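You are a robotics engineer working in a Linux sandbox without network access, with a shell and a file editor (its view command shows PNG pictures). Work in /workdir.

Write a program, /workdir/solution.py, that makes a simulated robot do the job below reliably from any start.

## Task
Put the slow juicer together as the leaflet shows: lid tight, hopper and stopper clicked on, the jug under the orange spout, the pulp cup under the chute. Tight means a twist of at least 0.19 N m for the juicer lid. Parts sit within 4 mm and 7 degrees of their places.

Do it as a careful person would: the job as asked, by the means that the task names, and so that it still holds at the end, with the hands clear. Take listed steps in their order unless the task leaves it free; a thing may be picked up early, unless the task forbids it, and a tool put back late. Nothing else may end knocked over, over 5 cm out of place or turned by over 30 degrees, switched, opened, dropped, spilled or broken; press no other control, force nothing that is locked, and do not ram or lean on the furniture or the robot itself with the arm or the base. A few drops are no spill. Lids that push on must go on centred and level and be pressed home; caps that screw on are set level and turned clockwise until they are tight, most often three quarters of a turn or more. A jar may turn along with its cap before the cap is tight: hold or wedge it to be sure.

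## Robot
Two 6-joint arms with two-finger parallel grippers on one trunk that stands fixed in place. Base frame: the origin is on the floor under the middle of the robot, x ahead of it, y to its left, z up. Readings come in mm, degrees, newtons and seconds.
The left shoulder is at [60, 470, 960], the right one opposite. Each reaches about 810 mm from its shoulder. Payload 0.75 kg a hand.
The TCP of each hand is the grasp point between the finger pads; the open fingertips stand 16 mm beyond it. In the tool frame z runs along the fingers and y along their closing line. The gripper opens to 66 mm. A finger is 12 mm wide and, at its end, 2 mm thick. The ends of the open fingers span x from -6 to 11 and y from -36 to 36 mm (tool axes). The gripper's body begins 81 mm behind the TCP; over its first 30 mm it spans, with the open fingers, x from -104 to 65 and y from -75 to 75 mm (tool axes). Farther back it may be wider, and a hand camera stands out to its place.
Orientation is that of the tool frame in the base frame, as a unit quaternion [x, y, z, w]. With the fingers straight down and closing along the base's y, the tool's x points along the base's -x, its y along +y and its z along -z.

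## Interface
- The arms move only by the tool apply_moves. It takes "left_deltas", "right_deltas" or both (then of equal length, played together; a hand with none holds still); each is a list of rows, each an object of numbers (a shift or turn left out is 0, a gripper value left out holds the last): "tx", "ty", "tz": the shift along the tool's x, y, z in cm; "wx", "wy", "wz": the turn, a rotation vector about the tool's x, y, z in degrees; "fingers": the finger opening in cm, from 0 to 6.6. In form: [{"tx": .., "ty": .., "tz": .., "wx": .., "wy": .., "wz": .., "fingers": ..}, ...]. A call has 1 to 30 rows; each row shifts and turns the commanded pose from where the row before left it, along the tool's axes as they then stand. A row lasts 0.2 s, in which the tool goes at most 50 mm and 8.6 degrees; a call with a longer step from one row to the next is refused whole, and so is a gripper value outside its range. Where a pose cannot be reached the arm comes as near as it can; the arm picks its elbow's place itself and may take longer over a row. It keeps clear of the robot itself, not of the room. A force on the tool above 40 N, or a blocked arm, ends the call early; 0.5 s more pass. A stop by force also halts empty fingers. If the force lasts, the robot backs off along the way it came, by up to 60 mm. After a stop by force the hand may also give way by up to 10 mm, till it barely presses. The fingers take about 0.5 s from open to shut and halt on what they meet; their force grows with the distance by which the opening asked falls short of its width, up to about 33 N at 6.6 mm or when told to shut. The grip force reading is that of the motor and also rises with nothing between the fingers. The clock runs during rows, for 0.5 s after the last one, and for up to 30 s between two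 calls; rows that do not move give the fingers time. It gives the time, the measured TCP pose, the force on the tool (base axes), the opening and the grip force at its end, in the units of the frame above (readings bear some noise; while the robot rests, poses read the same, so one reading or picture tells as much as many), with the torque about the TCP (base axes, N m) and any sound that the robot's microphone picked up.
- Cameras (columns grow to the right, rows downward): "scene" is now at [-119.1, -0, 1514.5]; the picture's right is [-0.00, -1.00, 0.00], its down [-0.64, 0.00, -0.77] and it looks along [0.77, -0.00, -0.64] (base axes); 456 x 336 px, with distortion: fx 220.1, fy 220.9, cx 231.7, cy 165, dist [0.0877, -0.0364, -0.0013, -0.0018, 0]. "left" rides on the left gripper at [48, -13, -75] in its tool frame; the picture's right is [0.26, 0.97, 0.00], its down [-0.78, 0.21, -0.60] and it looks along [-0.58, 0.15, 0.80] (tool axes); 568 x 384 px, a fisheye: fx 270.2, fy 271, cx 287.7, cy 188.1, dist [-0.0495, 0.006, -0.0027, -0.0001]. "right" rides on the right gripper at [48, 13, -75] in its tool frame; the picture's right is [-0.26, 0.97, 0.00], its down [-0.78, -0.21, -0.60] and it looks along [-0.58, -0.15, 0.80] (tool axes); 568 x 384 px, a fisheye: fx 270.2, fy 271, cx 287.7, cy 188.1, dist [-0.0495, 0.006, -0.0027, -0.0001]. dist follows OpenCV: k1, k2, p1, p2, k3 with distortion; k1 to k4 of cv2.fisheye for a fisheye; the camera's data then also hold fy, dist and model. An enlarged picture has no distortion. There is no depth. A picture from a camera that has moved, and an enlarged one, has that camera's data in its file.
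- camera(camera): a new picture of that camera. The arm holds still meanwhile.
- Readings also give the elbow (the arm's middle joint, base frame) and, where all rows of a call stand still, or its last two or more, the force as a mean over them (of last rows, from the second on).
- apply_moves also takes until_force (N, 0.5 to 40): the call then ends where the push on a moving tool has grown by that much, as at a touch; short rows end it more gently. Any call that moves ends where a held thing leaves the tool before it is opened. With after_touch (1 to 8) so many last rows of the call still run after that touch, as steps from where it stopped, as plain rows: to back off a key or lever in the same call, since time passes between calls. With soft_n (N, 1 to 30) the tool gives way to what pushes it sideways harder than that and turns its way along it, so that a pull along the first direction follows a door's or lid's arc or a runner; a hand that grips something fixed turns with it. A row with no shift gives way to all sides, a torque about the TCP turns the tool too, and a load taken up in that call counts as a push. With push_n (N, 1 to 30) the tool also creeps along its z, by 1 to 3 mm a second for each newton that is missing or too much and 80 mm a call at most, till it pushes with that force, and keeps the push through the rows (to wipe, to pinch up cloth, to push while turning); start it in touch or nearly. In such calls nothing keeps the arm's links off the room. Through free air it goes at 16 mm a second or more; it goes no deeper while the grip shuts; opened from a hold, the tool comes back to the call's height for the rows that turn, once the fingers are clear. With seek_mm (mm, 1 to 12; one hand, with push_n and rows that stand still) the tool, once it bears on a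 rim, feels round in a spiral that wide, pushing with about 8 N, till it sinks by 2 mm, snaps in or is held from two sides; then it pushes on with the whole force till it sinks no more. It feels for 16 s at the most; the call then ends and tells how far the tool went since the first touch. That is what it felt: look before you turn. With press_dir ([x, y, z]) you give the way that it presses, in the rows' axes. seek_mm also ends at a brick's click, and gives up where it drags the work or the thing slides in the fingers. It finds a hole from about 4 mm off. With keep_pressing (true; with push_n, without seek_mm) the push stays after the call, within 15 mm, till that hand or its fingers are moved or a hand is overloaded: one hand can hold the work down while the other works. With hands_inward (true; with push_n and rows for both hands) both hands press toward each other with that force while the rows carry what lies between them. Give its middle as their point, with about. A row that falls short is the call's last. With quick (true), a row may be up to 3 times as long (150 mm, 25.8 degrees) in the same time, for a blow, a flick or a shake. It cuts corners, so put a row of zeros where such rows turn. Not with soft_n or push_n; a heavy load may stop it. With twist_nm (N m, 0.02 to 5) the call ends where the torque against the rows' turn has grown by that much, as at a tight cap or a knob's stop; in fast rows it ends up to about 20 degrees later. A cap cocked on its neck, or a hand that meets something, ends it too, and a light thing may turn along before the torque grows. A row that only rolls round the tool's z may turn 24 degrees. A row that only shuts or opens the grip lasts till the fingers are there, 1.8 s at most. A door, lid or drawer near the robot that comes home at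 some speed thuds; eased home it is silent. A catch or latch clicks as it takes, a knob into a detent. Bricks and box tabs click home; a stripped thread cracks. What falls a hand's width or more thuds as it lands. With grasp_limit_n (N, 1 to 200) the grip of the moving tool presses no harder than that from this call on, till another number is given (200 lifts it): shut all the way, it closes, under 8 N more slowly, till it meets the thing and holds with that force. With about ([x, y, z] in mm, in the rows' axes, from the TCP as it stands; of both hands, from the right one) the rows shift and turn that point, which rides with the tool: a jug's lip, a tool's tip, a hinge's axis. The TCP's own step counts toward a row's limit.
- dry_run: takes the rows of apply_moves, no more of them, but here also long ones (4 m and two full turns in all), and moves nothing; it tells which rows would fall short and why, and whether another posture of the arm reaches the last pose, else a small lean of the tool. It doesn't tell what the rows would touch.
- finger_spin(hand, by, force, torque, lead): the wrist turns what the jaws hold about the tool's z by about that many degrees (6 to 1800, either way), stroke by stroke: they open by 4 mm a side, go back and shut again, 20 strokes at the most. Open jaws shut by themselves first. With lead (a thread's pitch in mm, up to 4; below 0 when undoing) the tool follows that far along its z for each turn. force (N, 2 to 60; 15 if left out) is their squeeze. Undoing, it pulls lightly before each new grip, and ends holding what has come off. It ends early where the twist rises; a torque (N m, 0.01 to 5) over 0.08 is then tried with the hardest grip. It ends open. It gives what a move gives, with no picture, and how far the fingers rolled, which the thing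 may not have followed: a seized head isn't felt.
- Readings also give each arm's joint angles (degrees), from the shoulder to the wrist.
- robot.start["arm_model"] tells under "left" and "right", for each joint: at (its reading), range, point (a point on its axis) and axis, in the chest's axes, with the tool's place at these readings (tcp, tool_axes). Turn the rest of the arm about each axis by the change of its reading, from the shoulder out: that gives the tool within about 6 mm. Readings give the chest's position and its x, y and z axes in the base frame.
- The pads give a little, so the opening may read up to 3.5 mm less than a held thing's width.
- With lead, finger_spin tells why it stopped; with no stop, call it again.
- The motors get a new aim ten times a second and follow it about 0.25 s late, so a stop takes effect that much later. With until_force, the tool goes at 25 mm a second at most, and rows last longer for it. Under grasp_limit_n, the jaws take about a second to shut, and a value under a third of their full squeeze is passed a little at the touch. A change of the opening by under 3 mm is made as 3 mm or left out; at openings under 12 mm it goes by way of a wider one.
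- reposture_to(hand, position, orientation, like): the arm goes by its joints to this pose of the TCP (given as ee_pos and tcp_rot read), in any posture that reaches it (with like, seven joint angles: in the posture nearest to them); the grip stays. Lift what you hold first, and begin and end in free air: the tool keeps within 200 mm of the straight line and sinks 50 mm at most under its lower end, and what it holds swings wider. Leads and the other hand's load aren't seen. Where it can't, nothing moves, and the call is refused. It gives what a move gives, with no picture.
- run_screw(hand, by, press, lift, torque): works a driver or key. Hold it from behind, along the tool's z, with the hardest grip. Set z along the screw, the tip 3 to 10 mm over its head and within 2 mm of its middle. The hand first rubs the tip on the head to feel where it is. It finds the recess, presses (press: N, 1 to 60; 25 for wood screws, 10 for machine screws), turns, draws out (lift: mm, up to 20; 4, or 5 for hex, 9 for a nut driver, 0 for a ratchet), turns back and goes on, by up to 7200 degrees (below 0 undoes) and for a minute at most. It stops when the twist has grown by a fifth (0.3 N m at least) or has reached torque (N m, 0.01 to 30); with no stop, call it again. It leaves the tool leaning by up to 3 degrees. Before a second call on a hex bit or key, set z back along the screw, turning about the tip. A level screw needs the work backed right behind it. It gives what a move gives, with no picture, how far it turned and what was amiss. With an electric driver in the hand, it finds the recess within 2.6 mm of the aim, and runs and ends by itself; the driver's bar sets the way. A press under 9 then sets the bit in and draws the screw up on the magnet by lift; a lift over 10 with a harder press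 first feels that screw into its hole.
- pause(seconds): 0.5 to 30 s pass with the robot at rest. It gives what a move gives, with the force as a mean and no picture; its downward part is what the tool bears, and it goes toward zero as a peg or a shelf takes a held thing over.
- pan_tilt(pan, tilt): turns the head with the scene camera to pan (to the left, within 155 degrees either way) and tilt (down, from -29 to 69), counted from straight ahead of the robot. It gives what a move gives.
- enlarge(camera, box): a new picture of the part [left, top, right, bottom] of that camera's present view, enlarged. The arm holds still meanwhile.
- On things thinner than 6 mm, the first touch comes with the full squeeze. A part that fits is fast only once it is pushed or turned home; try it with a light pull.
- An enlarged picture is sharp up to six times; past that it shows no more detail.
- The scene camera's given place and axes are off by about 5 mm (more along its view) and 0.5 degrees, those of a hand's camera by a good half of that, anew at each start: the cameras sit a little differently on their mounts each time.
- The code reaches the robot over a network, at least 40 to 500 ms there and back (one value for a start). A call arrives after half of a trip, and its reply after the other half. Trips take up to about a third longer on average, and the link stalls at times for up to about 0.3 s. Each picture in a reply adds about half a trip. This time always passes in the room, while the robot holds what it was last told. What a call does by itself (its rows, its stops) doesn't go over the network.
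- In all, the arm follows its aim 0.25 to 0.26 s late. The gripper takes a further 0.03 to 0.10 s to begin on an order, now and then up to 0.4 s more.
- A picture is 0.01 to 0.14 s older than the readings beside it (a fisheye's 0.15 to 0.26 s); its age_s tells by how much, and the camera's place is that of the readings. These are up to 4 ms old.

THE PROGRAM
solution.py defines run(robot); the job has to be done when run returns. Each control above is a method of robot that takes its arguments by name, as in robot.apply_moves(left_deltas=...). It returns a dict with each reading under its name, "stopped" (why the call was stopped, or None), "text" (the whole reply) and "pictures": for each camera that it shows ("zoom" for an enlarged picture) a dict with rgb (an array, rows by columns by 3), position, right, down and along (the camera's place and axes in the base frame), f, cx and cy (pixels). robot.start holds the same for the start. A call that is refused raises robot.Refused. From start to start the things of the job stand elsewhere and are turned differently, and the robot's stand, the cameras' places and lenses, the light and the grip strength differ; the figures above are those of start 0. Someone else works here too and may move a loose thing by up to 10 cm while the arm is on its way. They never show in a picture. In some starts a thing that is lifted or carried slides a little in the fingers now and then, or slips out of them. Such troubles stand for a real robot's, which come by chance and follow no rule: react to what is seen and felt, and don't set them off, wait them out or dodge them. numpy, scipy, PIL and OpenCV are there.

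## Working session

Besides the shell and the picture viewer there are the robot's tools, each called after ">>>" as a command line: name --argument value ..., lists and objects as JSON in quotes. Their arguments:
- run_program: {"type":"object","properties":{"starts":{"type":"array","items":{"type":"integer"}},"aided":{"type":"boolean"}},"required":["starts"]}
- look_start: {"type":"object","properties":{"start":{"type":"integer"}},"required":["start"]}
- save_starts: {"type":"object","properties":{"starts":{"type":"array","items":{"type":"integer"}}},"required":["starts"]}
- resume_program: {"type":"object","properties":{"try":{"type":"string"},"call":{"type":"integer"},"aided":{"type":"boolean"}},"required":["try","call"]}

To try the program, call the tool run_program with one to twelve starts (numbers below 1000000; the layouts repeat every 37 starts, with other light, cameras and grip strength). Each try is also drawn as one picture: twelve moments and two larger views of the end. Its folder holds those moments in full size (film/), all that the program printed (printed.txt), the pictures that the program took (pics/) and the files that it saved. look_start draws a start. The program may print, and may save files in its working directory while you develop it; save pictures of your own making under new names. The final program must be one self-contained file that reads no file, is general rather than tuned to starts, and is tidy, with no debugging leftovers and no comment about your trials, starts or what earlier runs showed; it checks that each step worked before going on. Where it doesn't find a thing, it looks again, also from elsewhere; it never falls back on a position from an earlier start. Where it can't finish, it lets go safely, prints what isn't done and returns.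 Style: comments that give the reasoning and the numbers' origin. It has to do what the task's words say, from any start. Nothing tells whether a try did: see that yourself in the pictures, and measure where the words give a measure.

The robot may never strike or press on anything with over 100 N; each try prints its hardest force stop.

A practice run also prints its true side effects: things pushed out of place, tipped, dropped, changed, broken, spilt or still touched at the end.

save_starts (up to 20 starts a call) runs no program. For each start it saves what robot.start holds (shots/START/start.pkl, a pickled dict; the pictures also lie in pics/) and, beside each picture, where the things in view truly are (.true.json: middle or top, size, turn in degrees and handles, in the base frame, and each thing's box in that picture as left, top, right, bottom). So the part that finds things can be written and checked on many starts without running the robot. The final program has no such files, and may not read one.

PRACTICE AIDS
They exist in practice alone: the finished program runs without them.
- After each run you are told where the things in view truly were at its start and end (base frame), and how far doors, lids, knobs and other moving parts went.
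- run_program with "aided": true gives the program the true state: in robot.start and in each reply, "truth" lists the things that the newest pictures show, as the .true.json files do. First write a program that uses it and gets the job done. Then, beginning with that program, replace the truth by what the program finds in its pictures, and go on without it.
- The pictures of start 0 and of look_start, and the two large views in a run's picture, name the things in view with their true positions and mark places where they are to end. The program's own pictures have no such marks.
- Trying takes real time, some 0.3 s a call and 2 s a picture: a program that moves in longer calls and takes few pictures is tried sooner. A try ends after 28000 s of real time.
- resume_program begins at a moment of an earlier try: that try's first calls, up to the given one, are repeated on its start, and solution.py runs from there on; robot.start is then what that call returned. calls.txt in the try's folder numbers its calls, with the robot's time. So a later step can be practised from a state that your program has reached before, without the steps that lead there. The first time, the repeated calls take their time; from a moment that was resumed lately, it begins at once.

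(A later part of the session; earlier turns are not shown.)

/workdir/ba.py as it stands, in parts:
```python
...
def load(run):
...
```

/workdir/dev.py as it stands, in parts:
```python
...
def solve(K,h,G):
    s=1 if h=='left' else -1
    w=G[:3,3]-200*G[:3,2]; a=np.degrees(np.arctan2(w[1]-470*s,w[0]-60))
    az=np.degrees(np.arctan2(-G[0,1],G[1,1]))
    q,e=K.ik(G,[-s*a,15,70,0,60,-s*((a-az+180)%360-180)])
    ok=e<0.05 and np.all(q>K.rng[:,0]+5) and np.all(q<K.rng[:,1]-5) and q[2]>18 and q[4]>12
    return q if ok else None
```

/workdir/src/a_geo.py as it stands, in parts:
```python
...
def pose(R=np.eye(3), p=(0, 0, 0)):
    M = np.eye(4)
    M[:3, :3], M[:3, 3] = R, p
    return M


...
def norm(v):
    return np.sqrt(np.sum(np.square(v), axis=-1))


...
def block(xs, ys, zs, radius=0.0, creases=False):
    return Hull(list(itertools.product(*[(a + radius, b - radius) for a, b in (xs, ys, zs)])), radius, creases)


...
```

View /workdir/tmp/a.png

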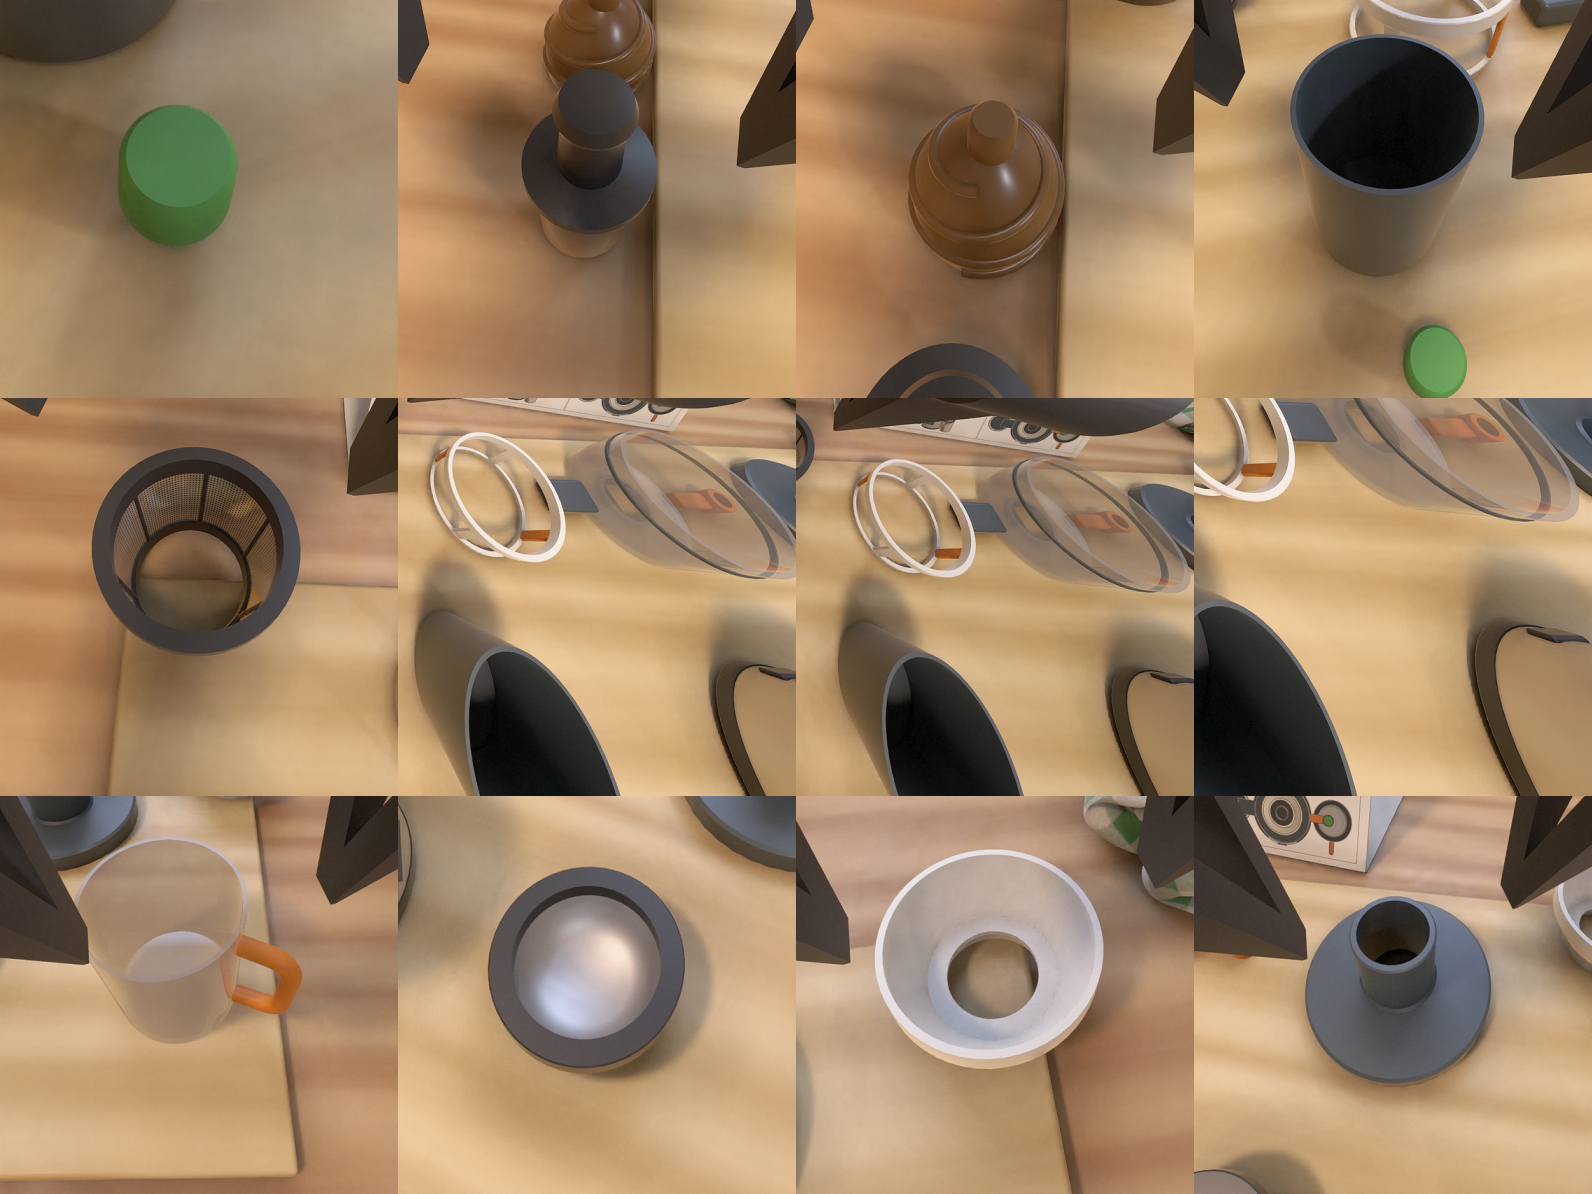

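View /workdir/tmp/b.png

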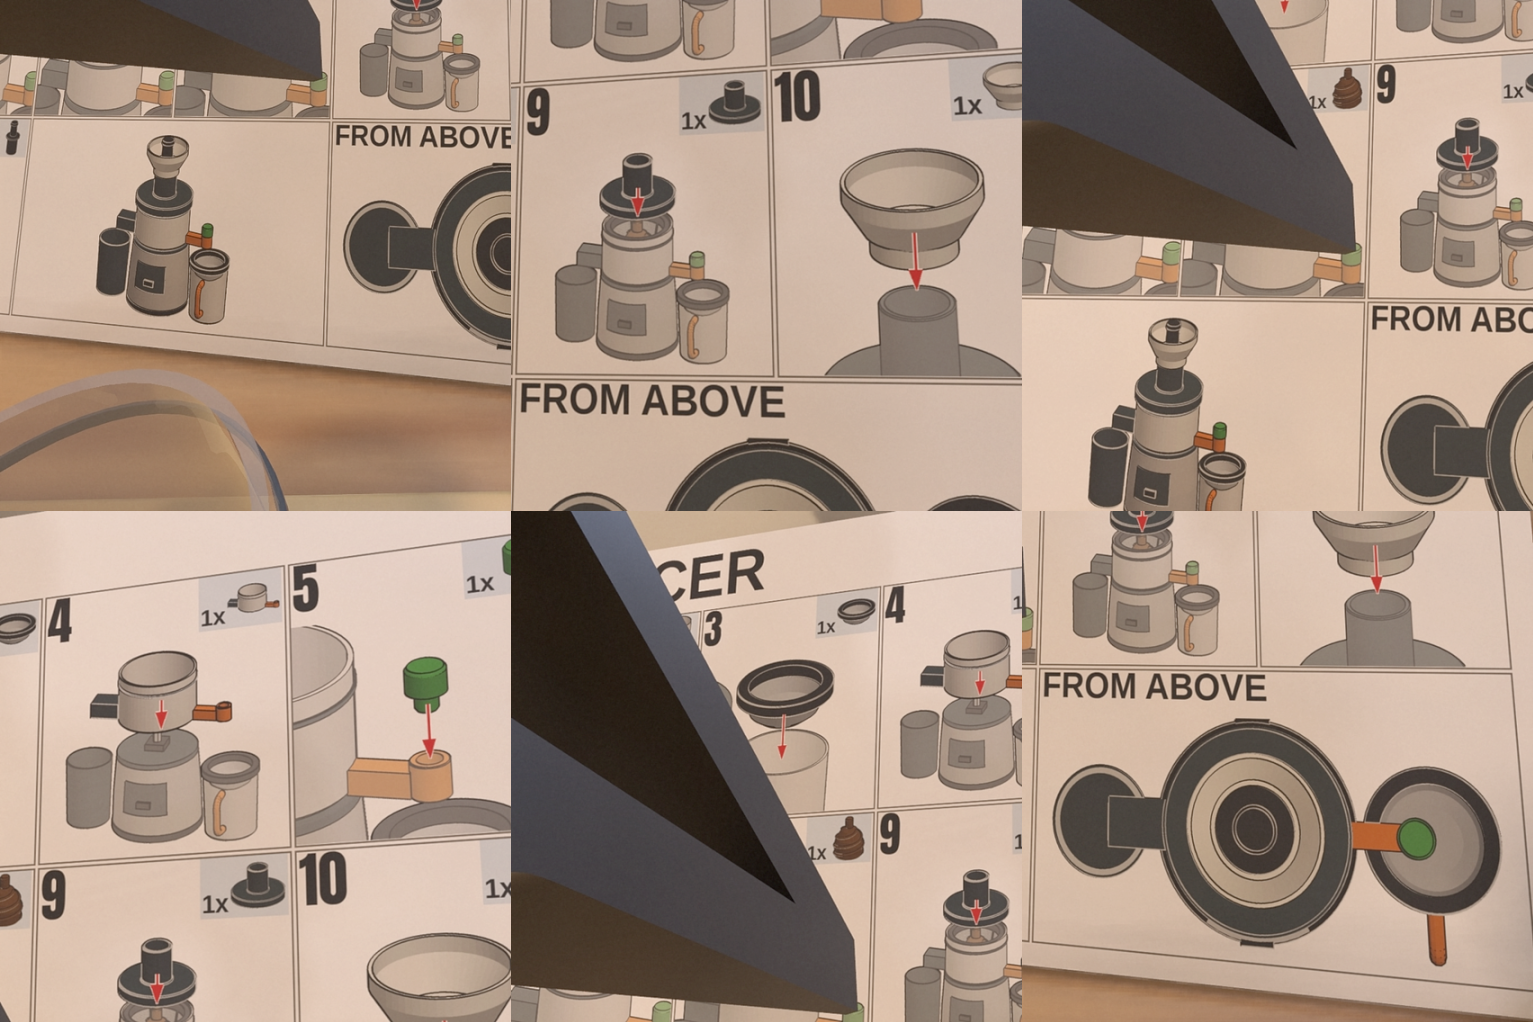

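```bash
cd /workdir && cat > fitarm.py <<'EOF'
from ba import *
from scipy.optimize import least_squares
data,P=pickle.load(open('tmp/ba1.pkl','rb'))
for run,(S,poses,cams) in data.items():
  for h in ('left','right'):
    K=dev.Kin(S,h); cs=[c for c in cams if c['h']==h and not c.get('bad')]
    print(run,h,len(cs))
    for c in cs:
        q,_=K.ik(c['read'],c['q']); c['qr']=q
        Ht=c['C']@inv(c['mount']); qt,_=K.ik(Ht,q); qc,_=K.ik(c['cmd'],q)
        sd=np.sqrt(np.diag(c['cov']))
        print('%-9s'%c['tag'],q.round(0),'true-read',(qt-q).round(2),'read-cmd',(q-qc).round(2),'sd %.2f %.2f'%(norm(sd[:3]),norm(sd[3:])))
EOF
python3 fitarm.py
```

```text
007_start1 left 37
stopper   [ 30. -11. 131. -26.  64. 108.] true-read [ 0.58 -2.51  2.08  2.99 -3.16  2.78] read-cmd [ 0.18 -0.46 -0.34  0.02  0.18  0.24] sd 0.75 0.15
stopper   [-16. -27. 130.   4.  65. -16.] true-read [-2.36 -3.35  1.95  2.43 -3.04  0.31] read-cmd [-0.    0.54  0.42  0.55 -0.33 -0.34] sd 1.64 0.27
stopper   [ -49.  -14.  123.   27.   75. -103.] true-read [-1.93 -1.8   0.36  0.52 -2.98  1.24] read-cmd [ 0.16  0.05  0.41  0.64 -0.09 -0.17] sd 2.44 0.36
pusher    [ 32. -12. 128. -12.  57.  56.] true-read [ 0.43 -3.01  2.32  2.92 -3.52  2.88] read-cmd [-0.34  0.4  -0.11 -0.03 -0.02 -0.3 ] sd 0.66 0.14
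pusher    [ 15.  -4. 120.   0.  62. -14.] true-read [-0.56 -3.02  2.92  2.73 -4.15  1.84] read-cmd [ 0.13 -0.43  0.33 -0.17 -0.38  0.17] sd 0.54 0.12
pusher    [-35. -37. 134.  37.  77. -85.] true-read [-4.55 -2.62  1.03  2.25 -0.87 -0.67] read-cmd [ 0.12  0.96 -0.45  0.24 -0.23 -0.39] sd 0.57 0.07
auger     [ 38. -21. 142. -59.  54. 103.] true-read [ 1.14 -3.09  2.24  3.6  -2.66  2.18] read-cmd [-0.63 -1.03 -0.21  0.23 -0.22 -0.66] sd 0.50 0.10
auger     [ 3. 10. 96. -3. 72. 63.] true-read [-1.4  -2.62  3.37  2.96 -4.94  1.01] read-cmd [ 0.21 -0.22  0.35  0.03 -0.22  0.05] sd 1.03 0.20
auger     [ 28. -13. 127. -32.  57.  80.] true-read [ 0.09 -2.95  2.36  2.97 -3.45  2.28] read-cmd [-0.28  1.31 -0.52 -0.08 -0.23  0.06] sd 0.59 0.10
cup       [  4.  -3. 114.   0.  72.   3.] true-read [-1.02 -3.11  3.39  2.46 -4.92  1.55] read-cmd [-0.   -0.46  0.56  0.1  -0.77 -0.3 ] sd 0.53 0.12
cup       [ 42. -20. 134. -33.  66.  95.] true-read [ 0.83 -2.37  0.91  3.97 -1.89  2.3 ] read-cmd [-0.37  0.41 -0.13 -0.14 -0.22 -0.31] sd 0.58 0.10
cup       [ 15. -15. 122.  -2.  71.  50.] true-read [-0.63 -2.88  2.22  2.72 -3.5   1.84] read-cmd [-0.09 -0.58  0.46 -0.   -0.44 -0.22] sd 0.53 0.10
strainer  [ 6. 31. 70. -3. 75. 41.] true-read [-0.99 -3.34  5.51  2.61 -6.49  1.55] read-cmd [ 0.15 -0.07  0.3   0.5  -0.05 -0.28] sd 0.58 0.13
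strainer  [ 32.  11. 100. -45.  65.  92.] true-read [-0.06 -2.63  3.23  2.66 -4.32  2.74] read-cmd [-0.26  1.45 -0.17  0.21 -0.03  0.07] sd 0.65 0.11
strainer  [-11.  28.  67.  10.  82. -73.] true-read [-1.36 -3.45  5.49  2.49 -6.25  0.67] read-cmd [-0.02 -0.18  0.4   0.43 -0.1  -0.15] sd 0.72 0.13
cage      [ -7.   6. 119.  52.  39. -86.] true-read [-0.02 -2.13  4.29  6.07 -6.9  -2.65] read-cmd [-0.26  1.58 -0.56  0.1   0.52 -0.09] sd 0.97 0.19
cage      [ 45.  23.  77. -40.  78.  92.] true-read [ 0.27 -2.93  4.21  2.75 -4.83  3.53] read-cmd [-0.12 -0.35  0.49  0.09 -0.23 -0.29] sd 0.67 0.11
cage      [  7.  -2. 123.  36.  22. -48.] true-read [-0.9  -2.96  3.29  4.06 -4.61  0.06] read-cmd [-0.14  1.18 -0.48  0.55  0.69 -0.81] sd 0.65 0.11
cage      [ 42.  17.  71. -31.  84.  77.] true-read [ 0.12 -3.09  4.08  2.88 -4.84  3.1 ] read-cmd [-0.19 -0.5   0.59  0.24 -0.29 -0.48] sd 0.79 0.11
cage      [ -0.  11.  97.  28.  54. -59.] true-read [-1.14 -3.06  4.05  3.14 -5.14  0.5 ] read-cmd [ 0.09  1.64 -0.48  0.21  0.46  0.09] sd 0.61 0.11
cage      [-11.  22.  83.  42.  73. -92.] true-read [-1.53 -2.93  4.43  2.81 -4.85 -0.15] read-cmd [ 0.05  0.05  0.02  0.14  0.13 -0.2 ] sd 0.57 0.09
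bowl      [ 28.  12.  80.   8.  60. -15.] true-read [-0.15 -3.41  4.35  2.6  -5.52  2.11] read-cmd [-0.15  1.61  0.16  0.06  0.44 -0.31] sd 0.71 0.10
bowl      [ 21.  12.  87.  25.  49. -42.] true-read [-0.32 -3.22  4.09  2.85 -5.33  1.58] read-cmd [ 0.11  0.77 -0.58 -0.29  0.59  0.12] sd 0.83 0.13
bowl      [ 11.  14.  93.  52.  50. -80.] true-read [-1.06 -3.55  4.26  3.12 -4.45  0.69] read-cmd [ 0.05 -0.21 -0.6  -0.06  0.09 -0.21] sd 1.11 0.14
motor     [50. 15. 72. -6. 86. 37.] true-read [ 0.45 -3.17  3.99  2.84 -5.41  2.99] read-cmd [-0.12 -0.38  0.79 -0.09 -0.43 -0.06] sd 0.58 0.08
motor     [ 41.   3.  91.   3.  73. -14.] true-read [ 0.24 -3.15  3.36  2.81 -4.89  2.6 ] read-cmd [ 0.18  1.57 -0.82 -0.49  0.47  0.31] sd 0.55 0.08
motor     [ 65.   3.  91. -25.  74.  65.] true-read [ 1.09 -2.25  2.11  2.68 -3.82  3.61] read-cmd [-0.1  -0.22  0.33 -0.2  -0.02 -0.28] sd 0.60 0.08
motor     [ 38.   3. 101.   8.  59. -25.] true-read [ 0.24 -3.02  3.42  2.8  -5.11  2.5 ] read-cmd [ 0.12  1.2  -0.33 -0.3   0.15  0.21] sd 0.51 0.08
motor     [ 38.   7.  89.   5.  74. -30.] true-read [ 0.09 -3.11  3.79  2.93 -5.35  2.32] read-cmd [ 0.21 -0.31  0.36 -0.15  0.02  0.27] sd 0.55 0.08
motor     [ 84. -11. 115. -50.  69.  88.] true-read [ 2.15 -1.53  0.72  3.14 -2.11  3.52] read-cmd [-0.05  1.14 -0.13 -0.25  0.21 -0.24] sd 0.63 0.07
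grip      [ 53.   3.  84.  25.  63. -42.] true-read [ 2.99 -2.53  2.35 -0.49 -6.23  6.23] read-cmd [ 0.11  1.22 -0.07 -1.05  0.15  0.32] sd 5.44 0.57
grip      [ 53.   2.  84.  25.  64. -87.] true-read [ 1.89 -2.71  2.5   1.08 -5.77  5.64] read-cmd [ 0.11  1.15 -0.08 -0.73  0.28  0.42] sd 7.50 0.89
grip      [  53.    2.   84.   25.   63. -132.] true-read [  1.68  -3.93   7.93   3.46 -10.37   0.62] read-cmd [ 0.16  1.05  0.11 -0.87 -0.1   0.52] sd 8.45 1.65
grip      [53.  2. 84. 25. 63.  3.] true-read [ 1.03 -2.48  2.23  1.78 -4.98  3.62] read-cmd [ 0.09  0.98  0.12 -0.58  0.05 -0.2 ] sd 2.28 0.26
grip      [53.  2. 84. 25. 63. 48.] true-read [ 1.53 -2.66  2.36  1.05 -5.27  4.43] read-cmd [ 0.1   0.87  0.2  -0.5   0.05 -0.18] sd 4.15 0.42
grip      [  54.    2.   84.   24.   63. -176.] true-read [ 1.98 -2.51  1.35  0.29 -4.21  4.85] read-cmd [ 0.61  0.72  0.13 -1.53  0.08  1.63] sd 4.83 0.62
grip      [53.  2. 84. 25. 63. 92.] true-read [ 0.71 -2.22  1.58  1.99 -4.27  3.74] read-cmd [ 0.07  0.6   0.24 -0.6   0.   -0.53] sd 2.37 0.26
007_start1 right 24
jug       [ -1.  -4. 114.  30.  68. -92.] true-read [ 0.29  0.98 -1.2  -0.38  1.79 -0.68] read-cmd [-0.15 -0.54 -0.43 -0.3   0.33  0.13] sd 0.65 0.10
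jug       [ 29.  10. 102.  -0.  69.   1.] true-read [-0.7   1.1  -1.41  0.27  2.44 -2.06] read-cmd [-0.05 -0.35  0.48 -0.36 -0.24  0.07] sd 0.65 0.15
jug       [  5.  -9. 128.  24.  53. -72.] true-read [-0.11  1.12 -1.07 -0.21  1.95 -1.11] read-cmd [ 0.01  0.83 -0.09 -0.19 -0.1  -0.11] sd 0.61 0.09
sieve     [ 66.  15.  70. -21.  83.  59.] true-read [-1.47  0.28 -0.32  0.88  1.46 -3.06] read-cmd [ 0.33 -0.33  1.64 -0.75 -0.68  0.36] sd 1.21 0.18
sieve     [ 39.  24.  82.   9.  67. -55.] true-read [-0.69  0.94 -1.45  0.12  2.52 -1.92] read-cmd [ 0.3  -0.2  -0.61 -1.06  0.39  0.83] sd 0.62 0.12
sieve     [52. 21. 74. -2. 82. 16.] true-read [-1.08  0.82 -1.03  0.43  2.22 -2.71] read-cmd [ 0.24  1.9   0.81 -0.79 -0.42  0.3 ] sd 0.96 0.17
hopper    [  7.  26.  71.  16.  79. -75.] true-read [-0.15  1.92 -3.14 -0.14  3.26 -1.39] read-cmd [ 0.16 -0.21 -0.08 -0.34  0.77  0.32] sd 0.73 0.13
hopper    [ 36.   6. 108. -19.  50.  47.] true-read [-0.92  1.07 -1.29  0.87  2.22 -2.62] read-cmd [ 0.01  1.16 -0.35 -0.37  0.7   0.28] sd 0.55 0.12
hopper    [ 15.  33.  56.   5.  89. -66.] true-read [-0.3   2.09 -3.56  0.02  3.51 -1.54] read-cmd [ 0.07 -0.52  0.74 -0.36 -0.21  0.01] sd 0.76 0.13
lid       [ 42.  22.  88. -16.  44.  30.] true-read [-1.04  1.05 -1.46  1.36  2.26 -3.33] read-cmd [-0.04  1.65  0.01 -0.74  0.38  0.22] sd 0.77 0.15
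lid       [ 40.  13. 107. -17.  27.  25.] true-read [-0.87  1.04 -1.47  1.66  2.47 -3.45] read-cmd [ 0.1   1.36 -0.22 -0.81  0.71  0.52] sd 0.80 0.15
lid       [ 25.   9. 104.  27.  32. -41.] true-read [-0.55  1.13 -1.28  0.03  2.33 -1.63] read-cmd [ 0.21  1.19  0.9  -0.84 -0.15  0.48] sd 0.74 0.12
bowl      [ 62.  49.  34. -28.  71.  48.] true-read [-0.91  1.9  -3.69  1.07  3.27 -3.21] read-cmd [ 0.06 -0.92  3.08 -0.8  -1.45  0.48] sd 0.39 0.06
bowl      [ 56.  54.  23. -18.  71.  29.] true-read [-1.07  0.09  0.    1.57  2.53 -2.66] read-cmd [ 0.29 -2.05  5.16 -1.1  -2.36  0.81] sd 0.68 0.12
bowl      [ 40.  40.  56.  21.  45. -32.] true-read [-0.73  1.48 -2.59  0.19  3.31 -1.5 ] read-cmd [ 0.33  2.14 -0.06 -1.6   0.32  0.87] sd 0.51 0.09
bowl      [ 62.  48.  33. -27.  71.  44.] true-read [-0.93  2.01 -3.93  1.12  3.43 -3.26] read-cmd [ 0.21 -1.01  2.83 -0.78 -1.15  0.38] sd 0.48 0.07
bowl      [ 36.  38.  58.  28.  49. -43.] true-read [-0.69  1.52 -2.53  0.04  3.17 -1.34] read-cmd [ 0.31  1.73  0.47 -1.28  0.05  0.49] sd 0.55 0.09
bowl      [49. 40. 48. -5. 54.  7.] true-read [-0.87  1.64 -2.95  1.04  3.38 -2.59] read-cmd [-0.02 -0.59  1.47 -0.61 -0.42 -0.3 ] sd 0.53 0.09
motor     [ 75.  33.  60. -28.  68.  56.] true-read [-1.18  0.16 -0.5   1.03  1.79 -2.89] read-cmd [ 0.2   2.19  0.54 -0.82 -0.32  0.41] sd 0.58 0.09
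motor     [ 41.  19.  77.  40.  54. -60.] true-read [-0.91  1.07 -1.43  0.27  2.73 -1.69] read-cmd [ 0.43  1.6  -0.01 -1.42  0.3   0.63] sd 0.52 0.07
motor     [63. 19. 79. -9. 53. 14.] true-read [-1.19  0.52 -0.74  1.14  2.16 -2.96] read-cmd [ 0.2   1.75  0.23 -0.98  0.28  0.21] sd 0.52 0.07
motor     [ 79.  28.  73. -42.  60.  71.] true-read [-1.22 -0.01 -0.16  0.98  1.32 -2.77] read-cmd [ 0.23 -0.38  1.94 -1.14 -0.7   0.73] sd 0.51 0.07
motor     [ 55.  15.  85.   7.  48. -14.] true-read [-1.14  0.64 -0.85  0.98  2.39 -2.71] read-cmd [ 0.65  2.   -0.32 -1.35  0.21  1.04] sd 0.50 0.07
motor     [ 81.  22.  81. -41.  58.  72.] true-read [-1.3  -0.06 -0.06  1.01  1.24 -2.86] read-cmd [ 0.4  -0.35  1.64 -0.88 -0.29  0.7 ] sd 0.57 0.08
007_start0 left 37
stopper   [ 65.  -2. 106. -24.  75.  90.] true-read [ 0.71  0.68 -0.79  0.16  0.03  2.67] read-cmd [ 0.12 -0.83  0.66  0.08  0.68  0.09] sd 1.58 0.22
stopper   [ 31.  -7. 112.   3.  64. -14.] true-read [ 0.56 -0.36  0.03 -0.08 -0.05  2.07] read-cmd [-0.15  0.75 -0.29  0.38  0.53 -0.06] sd 1.34 0.23
stopper   [  6.   1. 107.  27.  72. -93.] true-read [ 0.91 -0.12  0.04 -0.74 -0.56  3.12] read-cmd [-0.44 -0.74  0.81  0.33  0.14 -0.28] sd 0.94 0.14
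pusher    [ 24.  -9. 124. -11.  57.  54.] true-read [-0.28 -0.09 -0.47  1.15  0.35  0.37] read-cmd [-0.57  0.58 -0.19  0.86  0.12 -0.85] sd 0.94 0.19
pusher    [  8.  -1. 116.   1.  63. -14.] true-read [ 0.58 -0.45  0.27 -0.35 -0.21  2.75] read-cmd [-0.22 -0.39  0.44  0.78  0.06 -0.46] sd 0.86 0.18
pusher    [-38. -29. 145.  41.  61. -94.] true-read [ 0.74 -0.33 -1.72 -2.65  1.02  3.68] read-cmd [-0.79  1.13 -0.26  0.68  0.81 -0.95] sd 1.06 0.15
auger     [ 44. -15. 138. -60.  49. 100.] true-read [ 0.06 -0.49 -0.31  1.32 -0.49  0.36] read-cmd [-0.31 -1.27  0.67  0.77  0.04 -0.96] sd 0.85 0.13
auger     [14. 17. 86. -3. 76. 62.] true-read [-0.42 -0.66  1.2   0.69 -1.42  0.19] read-cmd [-0.11 -0.62  0.85  0.34 -0.16 -0.11] sd 1.62 0.31
auger     [ 35.  -7. 121. -30.  56.  75.] true-read [-0.27 -0.13 -0.47  1.22 -0.18  0.44] read-cmd [-0.53  0.86 -0.55  1.02  0.24 -0.74] sd 1.01 0.17
cup       [30. 24. 76.  0. 83.  3.] true-read [ 0.52 -1.06  1.43 -0.52 -1.2   2.42] read-cmd [-0.01 -0.78  0.95  0.29 -0.23 -0.03] sd 0.70 0.15
cup       [ 53.   4. 108. -32.  59.  80.] true-read [-0.27  0.88 -1.45  1.34  0.45  0.24] read-cmd [-0.28  0.75 -0.17  0.63  0.18 -0.32] sd 0.61 0.11
cup       [ 31. -27. 145.  -5.  22.   7.] true-read [-0.32  0.79 -1.33  2.72  1.03 -1.33] read-cmd [ 0.02 -0.18 -0.06  0.17  0.52  0.07] sd 0.74 0.11
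strainer  [ 37.  22.  81. -42.  66.  82.] true-read [ 0.04 -0.24  0.16  0.57 -0.65  1.14] read-cmd [-0.29 -0.92  1.3   0.63 -0.68 -0.47] sd 1.37 0.24
strainer  [ -7.  16. 106.  48.  40. -78.] true-read [ 0.13 -0.14  0.41  0.21 -0.59  0.89] read-cmd [ 0.05  1.65 -0.27  0.6   0.51 -0.18] sd 0.75 0.13
strainer  [  5.   8. 110.  33.  24. -43.] true-read [ 0.17 -0.64  0.14 -2.    0.34  3.38] read-cmd [-0.71  1.22  0.07  2.84  0.83 -2.87] sd 1.17 0.21
cage      [ 53.  30.  51. -30.  89.  71.] true-read [-0.09 -0.88  1.12  0.82 -1.21  1.44] read-cmd [-0.04 -0.89  1.38  0.38 -0.5  -0.06] sd 0.89 0.12
cage      [ 15.  22.  82.  26.  58. -55.] true-read [ 0.28 -0.39  0.48 -0.19 -0.53  1.62] read-cmd [-0.06  1.69 -0.21  0.37  0.4  -0.01] sd 0.46 0.08
cage      [  5.  32.  65.  41.  76. -85.] true-read [ 0.26 -0.6   0.92 -0.22 -0.85  1.36] read-cmd [ 0.01 -0.29  0.68  0.44 -0.01 -0.11] sd 0.54 0.09
cage      [ 24.  32.  59.   8.  75. -29.] true-read [ 0.11 -0.47  0.76  0.31 -0.68  1.29] read-cmd [-0.25 -0.19  0.45  0.71  0.26 -0.37] sd 0.60 0.12
cage      [ 17.  48.  39.  16.  88. -72.] true-read [ 0.23 -0.95  1.74 -0.08 -1.24  1.45] read-cmd [ 0.   -0.35  0.67  0.41 -0.07 -0.05] sd 0.50 0.11
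cage      [31. 48. 38.  0. 95. 18.] true-read [ 0.1  -0.59  1.02  0.42 -0.87  1.25] read-cmd [-0.17  1.32  0.42  0.34  0.04 -0.31] sd 0.52 0.12
bowl      [ 38.  35.  45.   7.  73. -12.] true-read [ 0.21 -0.54  0.73  0.13 -0.68  1.57] read-cmd [-0.36  1.83 -0.56  0.05  0.66  0.2 ] sd 0.67 0.10
bowl      [ 33.  33.  57.  21.  58. -34.] true-read [ 0.22 -0.34  0.45  0.05 -0.56  1.51] read-cmd [ 0.09  2.3  -1.18 -0.28  1.1   0.43] sd 0.56 0.09
bowl      [ 25.  32.  66.  45.  54. -67.] true-read [ 0.26 -0.45  0.71  0.1  -0.75  1.23] read-cmd [-0.08  0.79 -0.28  0.34  0.48 -0.28] sd 0.54 0.09
motor     [ 51.  27.  58.   3.  82. -12.] true-read [-0.46 -1.08  2.25  1.38 -2.41  0.38] read-cmd [ 0.    1.56  0.34  0.03  0.1  -0.02] sd 0.71 0.11
motor     [ 70.  26.  58. -23.  82.  57.] true-read [ 0.11 -0.2  -0.14  0.55 -0.43  1.49] read-cmd [-0.08  0.62 -0.07  0.21  0.63 -0.53] sd 0.57 0.07
motor     [ 49.  26.  69.   7.  68. -22.] true-read [ 0.33 -0.28  0.11  0.06 -0.42  1.76] read-cmd [ 0.04  1.63 -0.62  0.04  0.6   0.22] sd 0.51 0.08
motor     [ 49.  32.  50.   5.  88. -27.] true-read [ 0.2  -0.59  0.8   0.31 -0.91  1.61] read-cmd [ 0.12 -0.27 -0.12  0.16  0.41  0.2 ] sd 0.56 0.09
motor     [ 83.   6.  95. -48.  63.  78.] true-read [ 0.22  0.53 -1.39  0.81  0.28  1.22] read-cmd [ 0.35  1.07 -0.54  0.14  0.96 -0.52] sd 0.71 0.08
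motor     [ 73.  32.  48. -26.  90.  67.] true-read [ 0.21 -0.06 -0.49  0.41 -0.16  1.49] read-cmd [ 0.3  -0.43  0.14 -0.26  0.38  0.02] sd 0.65 0.08
grip      [ 53.   2.  84.  25.  64. -42.] true-read [ 0.27 -0.37 -0.4  -0.02 -0.    2.12] read-cmd [-0.1   0.89 -0.31 -0.38  0.57  0.26] sd 2.19 0.24
grip      [ 53.   2.  84.  25.  64. -87.] true-read [ 0.71  0.09 -0.53 -0.38 -0.58  2.39] read-cmd [-0.04  0.79 -0.11 -0.17  0.47  0.07] sd 5.31 0.54
grip      [  53.    2.   84.   26.   63. -132.] true-read [ 1.27  3.72 -5.21 -0.87  0.99  3.78] read-cmd [ 0.01  0.77 -0.03 -0.07  0.19 -0.1 ] sd 7.95 0.81
grip      [53.  2. 84. 26. 64.  3.] true-read [ 0.03 -0.04 -0.34  0.41 -0.12  1.41] read-cmd [-0.11  0.61  0.08 -0.17  0.31 -0.2 ] sd 1.98 0.22
grip      [53.  2. 84. 25. 64. 48.] true-read [ 0.15 -0.3  -0.47  0.3   0.17  1.9 ] read-cmd [ 0.02  0.53  0.11 -0.4   0.42  0.44] sd 2.19 0.23
grip      [  53.    2.   84.   25.   64. -175.] true-read [ 0.67 -0.64  0.   -0.5  -0.55  2.33] read-cmd [ 0.01  0.39  0.08 -0.41  0.4   2.1 ] sd 4.62 0.60
grip      [53.  2. 84. 25. 64. 94.] true-read [ 0.01 -0.24 -0.19  0.62 -0.23  1.51] read-cmd [ 0.18  0.23 -0.02 -0.76  0.57  1.53] sd 1.84 0.19
007_start0 right 24
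jug       [ 13.   3. 111.   1.  67.   0.] true-read [ 0.07 -0.62  0.55 -0.76 -0.52 -0.1 ] read-cmd [-0.7  -0.33  0.35  1.34 -0.13 -1.23] sd 0.95 0.21
jug       [-16. -16. 134.  26.  55. -77.] true-read [ 0.12 -0.24  0.17 -0.97 -0.03 -0.52] read-cmd [-0.55  1.05  0.35  1.52  0.21 -1.52] sd 0.59 0.09
jug       [ 41. -17. 121. -23.  68.  77.] true-read [ 1.01  0.04 -0.09 -1.47  0.09  0.29] read-cmd [-0.45 -1.08  1.07  0.73 -0.65 -0.34] sd 0.72 0.11
sieve     [ 23.   9. 106.  11.  60. -61.] true-read [ 0.85 -0.05 -0.03 -1.61 -0.09  0.89] read-cmd [-0.2  -0.66  0.63  0.8   0.24 -0.71] sd 0.68 0.13
sieve     [39.  3. 97. -1. 76. 16.] true-read [ 0.85 -0.2   0.66 -1.61 -0.98  0.18] read-cmd [-0.53  0.74  0.91  0.79 -0.43 -0.69] sd 1.20 0.20
sieve     [ 16.  10.  95.  18.  72. -82.] true-read [ 0.51 -0.29  0.62 -1.05 -0.7  -0.12] read-cmd [-0.38 -0.82  0.8   0.75  0.06 -0.64] sd 0.91 0.16
hopper    [ 17.  10. 100. -16.  50.  43.] true-read [ 0.74 -0.27  0.34 -1.55 -0.36  0.3 ] read-cmd [-0.73 -0.71  0.38  1.5  -0.42 -1.08] sd 1.07 0.20
hopper    [ -2.  44.  37.   7.  96. -65.] true-read [ 0.5  -0.24  0.32 -1.23 -0.39  0.08] read-cmd [-0.47 -1.1   2.74  1.09 -1.48 -0.23] sd 0.94 0.18
hopper    [ 14.   8. 107. -16.  39.  33.] true-read [ 0.74 -0.32  0.42 -1.65 -0.41  0.51] read-cmd [-0.6   1.12 -0.07  2.03  0.18 -1.79] sd 0.99 0.20
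lid       [ 28.  -2. 127. -20.  22.  30.] true-read [ 0.82  0.2  -0.56 -2.16  0.72  1.24] read-cmd [-0.45  0.69 -0.19  1.67  0.15 -1.05] sd 0.66 0.12
lid       [  9.  -7. 123.  36.  31. -51.] true-read [ 1.21 -0.37  0.75 -2.45 -1.32  0.95] read-cmd [-0.31  0.87  1.09  2.07  0.04 -1.6 ] sd 0.76 0.13
lid       [ 13.  23.  86.  12.  59. -46.] true-read [ 0.63  0.05 -0.39 -1.27  0.31  0.28] read-cmd [-0.53 -0.91  1.47  1.17 -0.43 -0.97] sd 0.78 0.15
bowl      [44. 30. 49. -8. 76. 19.] true-read [ 0.82 -0.1   0.47 -1.78 -0.59  0.09] read-cmd [-0.38 -0.78  0.65  0.63 -0.12 -0.33] sd 0.66 0.09
bowl      [ 23.  25.  70.  34.  58. -54.] true-read [ 0.57 -0.23  0.5  -1.37 -0.68 -0.14] read-cmd [-0.19  1.63 -0.14  0.3   0.3   0.25] sd 0.60 0.09
bowl      [ 57.  24.  78. -33.  56.  61.] true-read [ 0.79  0.12  0.36 -1.97 -0.4   0.36] read-cmd [-0.24  0.73 -0.18  0.34 -0.06 -0.33] sd 0.38 0.06
bowl      [ 27.  44.  29.  18.  89. -42.] true-read [ 0.55 -0.1   0.34 -1.34 -0.54 -0.17] read-cmd [-0.24 -1.7   3.15  0.71 -1.52 -0.36] sd 0.65 0.10
bowl      [ 30.  28.  62.  18.  60. -32.] true-read [ 0.61 -0.14  0.31 -1.51 -0.51  0.03] read-cmd [-0.53  1.39  0.63  0.69 -0.1  -0.82] sd 0.59 0.09
bowl      [ 64.  50.  31. -39.  89.  75.] true-read [ 0.75  0.28  0.18 -1.8  -0.42 -0.09] read-cmd [-0.2  -1.1   1.81  0.19 -0.93  0.28] sd 0.40 0.06
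motor     [ 65.   0. 109. -29.  43.  50.] true-read [ 1.35  0.34  0.49 -3.41 -0.4   1.96] read-cmd [-0.21  0.82 -0.02 -0.18 -0.17  0.19] sd 0.64 0.10
motor     [ 42.  29.  55.  11.  88. -53.] true-read [ 0.64  0.06  0.18 -1.39 -0.48 -0.02] read-cmd [-0.06 -1.04  1.35  0.03 -0.7   0.05] sd 0.53 0.08
motor     [ 37.  -5. 120.  43.  31. -60.] true-read [ 0.27  0.23  0.2  -0.53 -0.39 -1.57] read-cmd [-0.23  0.89 -0.28  0.51  0.66 -0.66] sd 0.60 0.09
motor     [ 67.  22.  64. -19.  85.  66.] true-read [ 0.88  0.27  0.19 -1.78 -0.46  0.15] read-cmd [-0.13 -1.53  1.88  0.07 -0.94  0.23] sd 0.61 0.08
motor     [ 38.   8.  97.  24.  51. -47.] true-read [ 0.64 -0.02  0.32 -1.46 -0.71  0.03] read-cmd [-0.33  0.98  0.19  0.73  0.09 -0.8 ] sd 0.46 0.07
motor     [ 43.  23.  71.   9.  74. -40.] true-read [ 0.51 -0.22  0.68 -1.19 -0.97 -0.21] read-cmd [-0.29 -0.99  1.02  0.42 -0.44 -0.29] sd 0.53 0.09
```

```bash
cd /workdir && cat > fitarm.py <<'EOF'
from ba import *
data,P=pickle.load(open('tmp/ba1.pkl','rb'))
def axes(K,q):
    M=np.eye(4); J=[]
    for i in range(6):
        J.append((M[:3,:3]@K.ax[i],M[:3,:3]@K.pt[i]+M[:3,3]))
        R=rot(K.ax[i]*(q[i]-K.at[i])); M=M@pose(R,K.pt[i]-R@K.pt[i])
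    return J,M@K.T0
def grav(K,q):
    J,M=axes(K,q); pts=[(J[1][1]+J[2][1])/2,(J[2][1]+J[4][1])/2,M[:3,3]-110*M[:3,2]]; ms=[0.8,0.65,0.7]; first=[1,2,5]
    return np.array([sum(m*9.81*np.cross(p-J[j][1],[0,0,-1])@J[j][0]/1000 for p,m,f in zip(pts,ms,first) if f>=j) for j in range(6)])
def feats(K,c,which):
    q=c['qr']; M,J=K.fk(q,True); cols=[]; sd=[]
    R=M[:3,:3]; p=M[:3,3]
    for w in which:
        if w=='off': cols.append(J); sd+=[3]*6
        if w=='grav': cols.append(J*grav(K,q)); sd+=[.5,.5,.5,2,2,2]
        if w=='gs': cols.append(J*np.tanh(grav(K,q)/0.1)); sd+=[1]*6
        if w=='tool': cols.append(np.block([[R,0*R],[0*R,R]])); sd+=[5]*3+[3]*3
        if w=='toolp': cols.append(np.block([[R],[0*R]])); sd+=[5]*3
        if w=='baser': cols.append(np.vstack([np.zeros((3,3)),np.eye(3)])); sd+=[3]*3
        if w=='base': cols.append(np.vstack([np.c_[np.eye(3),np.cross(np.eye(3),p-K.pt[1]).T*np.pi/180],np.c_[np.zeros((3,3)),np.eye(3)]])); sd+=[5]*3+[1]*3
        if w=='gain': cols.append(J*(q-[30,10,90,0,60,0])/57); sd+=[1]*6
        if w=='sin': cols.append(np.c_[J*np.sin(np.radians(q)),J*np.cos(np.radians(q))]); sd+=[1]*12
        if w=='hyst': cols.append(J*np.clip((c['qr']-c['qc'])/0.3,-1,1)); sd+=[.5]*6
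    return np.hstack(cols),np.array(sd,float)
if __name__=='__main__':
  for run,(S,poses,cams) in data.items():
    for h in ('left','right'):
      K=dev.Kin(S,h); cs=[c for c in cams if c['h']==h and not c.get('bad') and c['tag']!='grip']
      print(run,h,len(cs))
      for c in cs:
        q,_=K.ik(c['read'],c['q']); c['qr']=q; c['qc']=K.ik(c['cmd'],q)[0]
        c['e']=gap(c['read'],c['C']@inv(c['mount']))
        if len(sys.argv)>1: R=c['read'][:3,:3]; print(q.round(0),'base',c['e'].round(1),'tool',(c['e'][:3]@R).round(1),(c['e'][3:]@R).round(1))
      if len(sys.argv)>1: continue
      for which in (['off'],['tool'],['off','tool'],['off','tool','grav'],['off','tool','base'],['off','tool','grav','base'],['off','tool','gain'],['off','tool','sin'],['off','tool','hyst'],['off','tool','grav','gs']):
        W=np.array([1,1,1,4,4,4.]); F=[feats(K,c,which) for c in cs]
        A=np.vstack([f[0]*W[:,None] for f in F]); b=np.concatenate([c['e']*W for c in cs]); sd=F[0][1]
        x=np.linalg.solve(A.T@A+np.diag(1/sd**2),A.T@b); r=(b-A@x).reshape(-1,6)/W
        print('  %-28s'%'+'.join(which),np.sqrt((r**2).mean(0)),x.round(1))
EOF
python3 fitarm.py
```

```text
007_start1 left 30
  off                          [4.93 5.79 4.4  0.46 0.43 0.29] [-0.4 -2.6  2.8  2.6 -4.5  2.1]
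  tool                         [4.77 6.41 5.12 3.25 2.98 1.9 ] [ 4.2 -1.1 -6.9  1.  -1.3 -3.5]
  off+tool                     [3.26 4.55 3.72 0.53 0.43 0.26] [-0.5 -1.8  2.2  2.6 -4.5  1.   4.7 -0.2 -4.8 -0.1  0.  -1. ]
  off+tool+grav                [3.07 4.5  2.73 0.43 0.49 0.14] [-0.5 -3.1  3.9  2.6 -4.3  1.   3.1 -0.6 -4.3 -0.1 -0.3 -1.   0.   0.2 -0.5  2.4  0.6  0. ]
  off+tool+base                [0.78 1.53 1.37 0.21 0.28 0.16] [ -0.6  -0.9  -0.5   2.6  -3.9   0.9   0.   -0.7  -1.5  -0.2  -0.   -0.9 -16.1   4.1  -1.1   0.1   1.    0.1]
  off+tool+grav+base           [0.78 1.51 1.38 0.21 0.28 0.15] [ -0.6  -1.   -0.6   2.6  -3.9   0.9   0.   -0.8  -1.5  -0.2  -0.   -0.9   0.    0.    0.1   0.1  -0.4   0.  -15.9   4.2  -1.2   0.1   1.    0.1]
  off+tool+gain                [1.56 2.74 2.5  0.48 0.53 0.53] [-0.3 -2.3  2.8  2.7 -4.1  1.   1.2 -0.4 -2.4 -0.1 -0.3 -1.   1.3  0.8 -0.5 -0.7 -0.4  0.4]
  off+tool+sin                 [1.5  2.82 2.56 0.44 0.51 0.52] [-0.4 -2.5  3.   2.6 -4.4  0.9  1.3 -0.4 -1.8 -0.1 -0.3 -0.9  1.4  0.8 -0.3 -1.   0.1  0.6 -0.6  0.   0.7  0.1  0.7  0.5]
  off+tool+hyst                [2.87 3.76 3.7  0.54 0.42 0.28] [-0.5 -1.8  2.2  2.7 -4.5  1.   4.2  0.1 -5.1 -0.1 -0.1 -1.  -0.1 -0.1  0.1 -0.8  0.  -0.3]
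  off+tool+grav+gs             [3.07 4.49 2.7  0.43 0.48 0.15] [-0.5 -2.8  3.6  2.6 -4.4  1.   2.6 -0.6 -4.5 -0.1 -0.4 -1.   0.   0.2 -0.6  1.9 -0.4  0.   0.  -0.3  0.4  0.2  0.3  0. ]
007_start1 right 24
  off                          [1.66 2.2  1.39 0.33 0.45 0.25] [-0.8  0.8 -1.   0.5  2.2 -2.2]
  tool                         [3.93 2.67 1.56 1.   0.85 0.64] [ 1.2 -5.9  2.7 -0.1  1.6 -1.3]
  off+tool                     [0.98 1.65 1.02 0.22 0.27 0.12] [-0.6  0.4 -0.3  0.3  1.7 -1.  -2.6 -2.   0.7 -0.3  0.4 -1. ]
  off+tool+grav                [0.98 1.63 0.83 0.23 0.26 0.12] [-0.6  0.6 -1.5  0.3  1.6 -1.  -2.5 -1.8  0.8 -0.3  0.5 -1.   0.  -0.   0.4 -0.2  0.2  0. ]
  off+tool+base                [0.46 0.37 0.39 0.19 0.25 0.11] [-0.1 -0.7  0.6  0.3  1.7 -0.8  0.1  0.1 -0.4  0.1  0.1 -0.8  8.8  0.   0.1 -0.2  0.4 -0. ]
  off+tool+grav+base           [0.47 0.36 0.43 0.18 0.25 0.11] [-0.1 -0.9  0.6  0.3  1.7 -0.8  0.2  0.1 -0.3  0.1  0.2 -0.8  0.   0.  -0.  -0.1  0.2  0.   9.   0.2 -0.3 -0.2  0.4 -0. ]
  off+tool+gain                [0.86 1.49 0.82 0.24 0.28 0.14] [-0.5  0.5 -0.5  0.3  1.7 -1.  -1.2 -1.8  0.1 -0.3  0.5 -1.  -0.4  0.   0.1  0.1 -0.1 -0.1]
  off+tool+sin                 [0.84 1.44 0.8  0.23 0.28 0.14] [-0.7  1.6 -0.7  0.4  1.1 -1.  -1.4 -1.8 -0.1 -0.3  0.5 -1.  -0.2 -0.5  0.2  0.1  0.4 -0.1  0.4 -1.  -0.1 -0.   0.3  0. ]
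  off+tool+hyst                [0.98 1.5  0.83 0.22 0.27 0.13] [-0.5  0.4 -0.3  0.2  1.7 -0.9 -2.4 -2.   0.7 -0.3  0.4 -0.9 -0.2  0.  -0.  -0.1 -0.  -0.1]
  off+tool+grav+gs             [0.98 1.61 0.83 0.24 0.26 0.12] [-0.6  0.6 -1.3  0.3  1.6 -1.  -2.6 -1.8  0.8 -0.3  0.5 -1.   0.  -0.   0.4 -0.6 -0.1  0.   0.   0.1 -0.1  0.1  0.1  0. ]
007_start0 left 30
  off                          [1.41 1.68 1.52 0.49 0.46 0.33] [ 0.2 -0.1  0.   0.1 -0.4  1.6]
  tool                         [1.5  1.82 1.42 0.63 0.51 0.35] [-0.5 -2.  -1.1  0.2  0.1 -1.4]
  off+tool                     [1.31 1.54 1.57 0.42 0.39 0.33] [ 0.1 -0.1 -0.   0.1 -0.4  0.8  0.9 -1.   0.1  0.1  0.4 -0.8]
  off+tool+grav                [1.3  1.57 1.54 0.41 0.39 0.32] [ 0.1 -0.2  0.4  0.1 -0.4  0.8  0.5 -1.1  0.1  0.1  0.3 -0.8  0.   0.  -0.1  0.6  0.1  0. ]
  off+tool+base                [1.11 1.01 1.19 0.34 0.39 0.33] [-0.1 -0.1 -0.6 -0.  -0.4  0.7  0.2 -0.5  1.9  0.1  0.3 -0.7 -4.7 -0.3  2.4  0.1  0.6  0. ]
  off+tool+grav+base           [1.14 1.01 1.13 0.34 0.31 0.33] [-0.1  0.6 -1.5 -0.  -0.5  0.7 -0.1 -0.3  3.2  0.1  0.1 -0.7  0.  -0.1  0.2  0.7  0.6  0.  -5.8 -0.1  5.2  0.1  0.6  0. ]
  off+tool+gain                [1.27 1.47 1.53 0.4  0.36 0.33] [ 0.1 -0.3  0.1  0.1 -0.3  0.8  0.1 -1.   0.5  0.1  0.2 -0.8  0.1 -0.2 -0.3 -0.5 -0.5 -0. ]
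  off+tool+sin                 [1.22 1.53 1.44 0.38 0.37 0.32] [ 0.2  0.6 -0.6 -0.4  0.2  0.8  0.1 -1.   0.4  0.1  0.2 -0.8  0.  -0.3  0.7 -0.5 -0.7 -0.1 -0.1 -0.8  0.3  0.6  0.1 -0.1]
  off+tool+hyst                [1.22 1.46 1.45 0.42 0.4  0.33] [ 0.1 -0.2 -0.   0.1 -0.4  0.8  0.9 -1.1  0.   0.1  0.4 -0.8  0.   0.   0.1 -0.1  0.   0.1]
  off+tool+grav+gs             [1.29 1.58 1.53 0.41 0.39 0.32] [ 0.1 -0.2  0.3  0.1 -0.4  0.8  0.6 -1.   0.2  0.1  0.3 -0.8  0.   0.  -0.1  0.9  0.4  0.   0.  -0.   0.  -0.1 -0.1  0. ]
007_start0 right 24
  off                          [0.82 0.75 1.34 0.28 0.27 0.27] [ 0.6 -0.   0.2 -1.4 -0.5 -0. ]
  tool                         [1.18 1.42 1.56 0.62 0.8  0.44] [ 0.4  1.6  0.5  0.6 -0.1 -1.2]
  off+tool                     [0.81 0.67 1.22 0.25 0.21 0.26] [ 0.6  0.2  0.1 -1.3 -0.4 -0.   0.2  0.3 -1.2  0.2 -0.2 -0. ]
  off+tool+grav                [0.81 0.68 1.15 0.25 0.22 0.26] [ 0.6  0.2 -0.5 -1.3 -0.3 -0.  -0.   0.4 -1.2  0.2 -0.3 -0.   0.  -0.   0.2  0.3 -0.2  0. ]
  off+tool+base                [0.66 0.7  0.7  0.21 0.19 0.22] [ 0.3  0.5  0.1 -1.1 -0.4 -0.1  0.3  0.  -0.7 -0.1 -0.1 -0.1 -0.7  1.4 -0.4 -0.1 -0.6  0. ]
  off+tool+grav+base           [0.65 0.69 0.67 0.21 0.19 0.22] [ 0.3  0.6 -0.2 -1.2 -0.4 -0.1  0.1  0.  -0.2 -0.1 -0.2 -0.1  0.  -0.   0.1  0.5  0.2  0.  -0.9  1.3  0.7 -0.1 -0.6  0. ]
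  off+tool+gain                [0.87 0.64 1.18 0.24 0.22 0.21] [ 0.6  0.1  0.1 -1.3 -0.2 -0.  -0.4  0.4 -0.8  0.2 -0.4 -0.   0.1 -0.1 -0.1 -0.5 -0.2 -0.1]
  off+tool+sin                 [0.81 0.66 1.21 0.23 0.2  0.19] [ 0.7  0.3 -0.1 -2.5 -0.1 -0.1 -0.1  0.3 -0.5  0.2 -0.3 -0.1  0.  -0.1  0.2 -0.4 -0.2 -0.2 -0.1 -0.2  0.1  1.2  0.1  0.2]
  off+tool+hyst                [0.76 0.68 1.23 0.24 0.2  0.24] [ 0.7  0.2  0.  -1.4 -0.4 -0.1  0.3  0.3 -1.3  0.2 -0.2 -0.1  0.1  0.   0.1  0.1  0.  -0.1]
  off+tool+grav+gs             [0.77 0.67 1.15 0.25 0.23 0.25] [ 0.6  0.2 -0.5 -1.3 -0.2 -0.  -0.2  0.3 -1.3  0.2 -0.3 -0.   0.  -0.   0.2 -0.1  0.4  0.   0.   0.  -0.1  0.1 -0.2  0. ]
```

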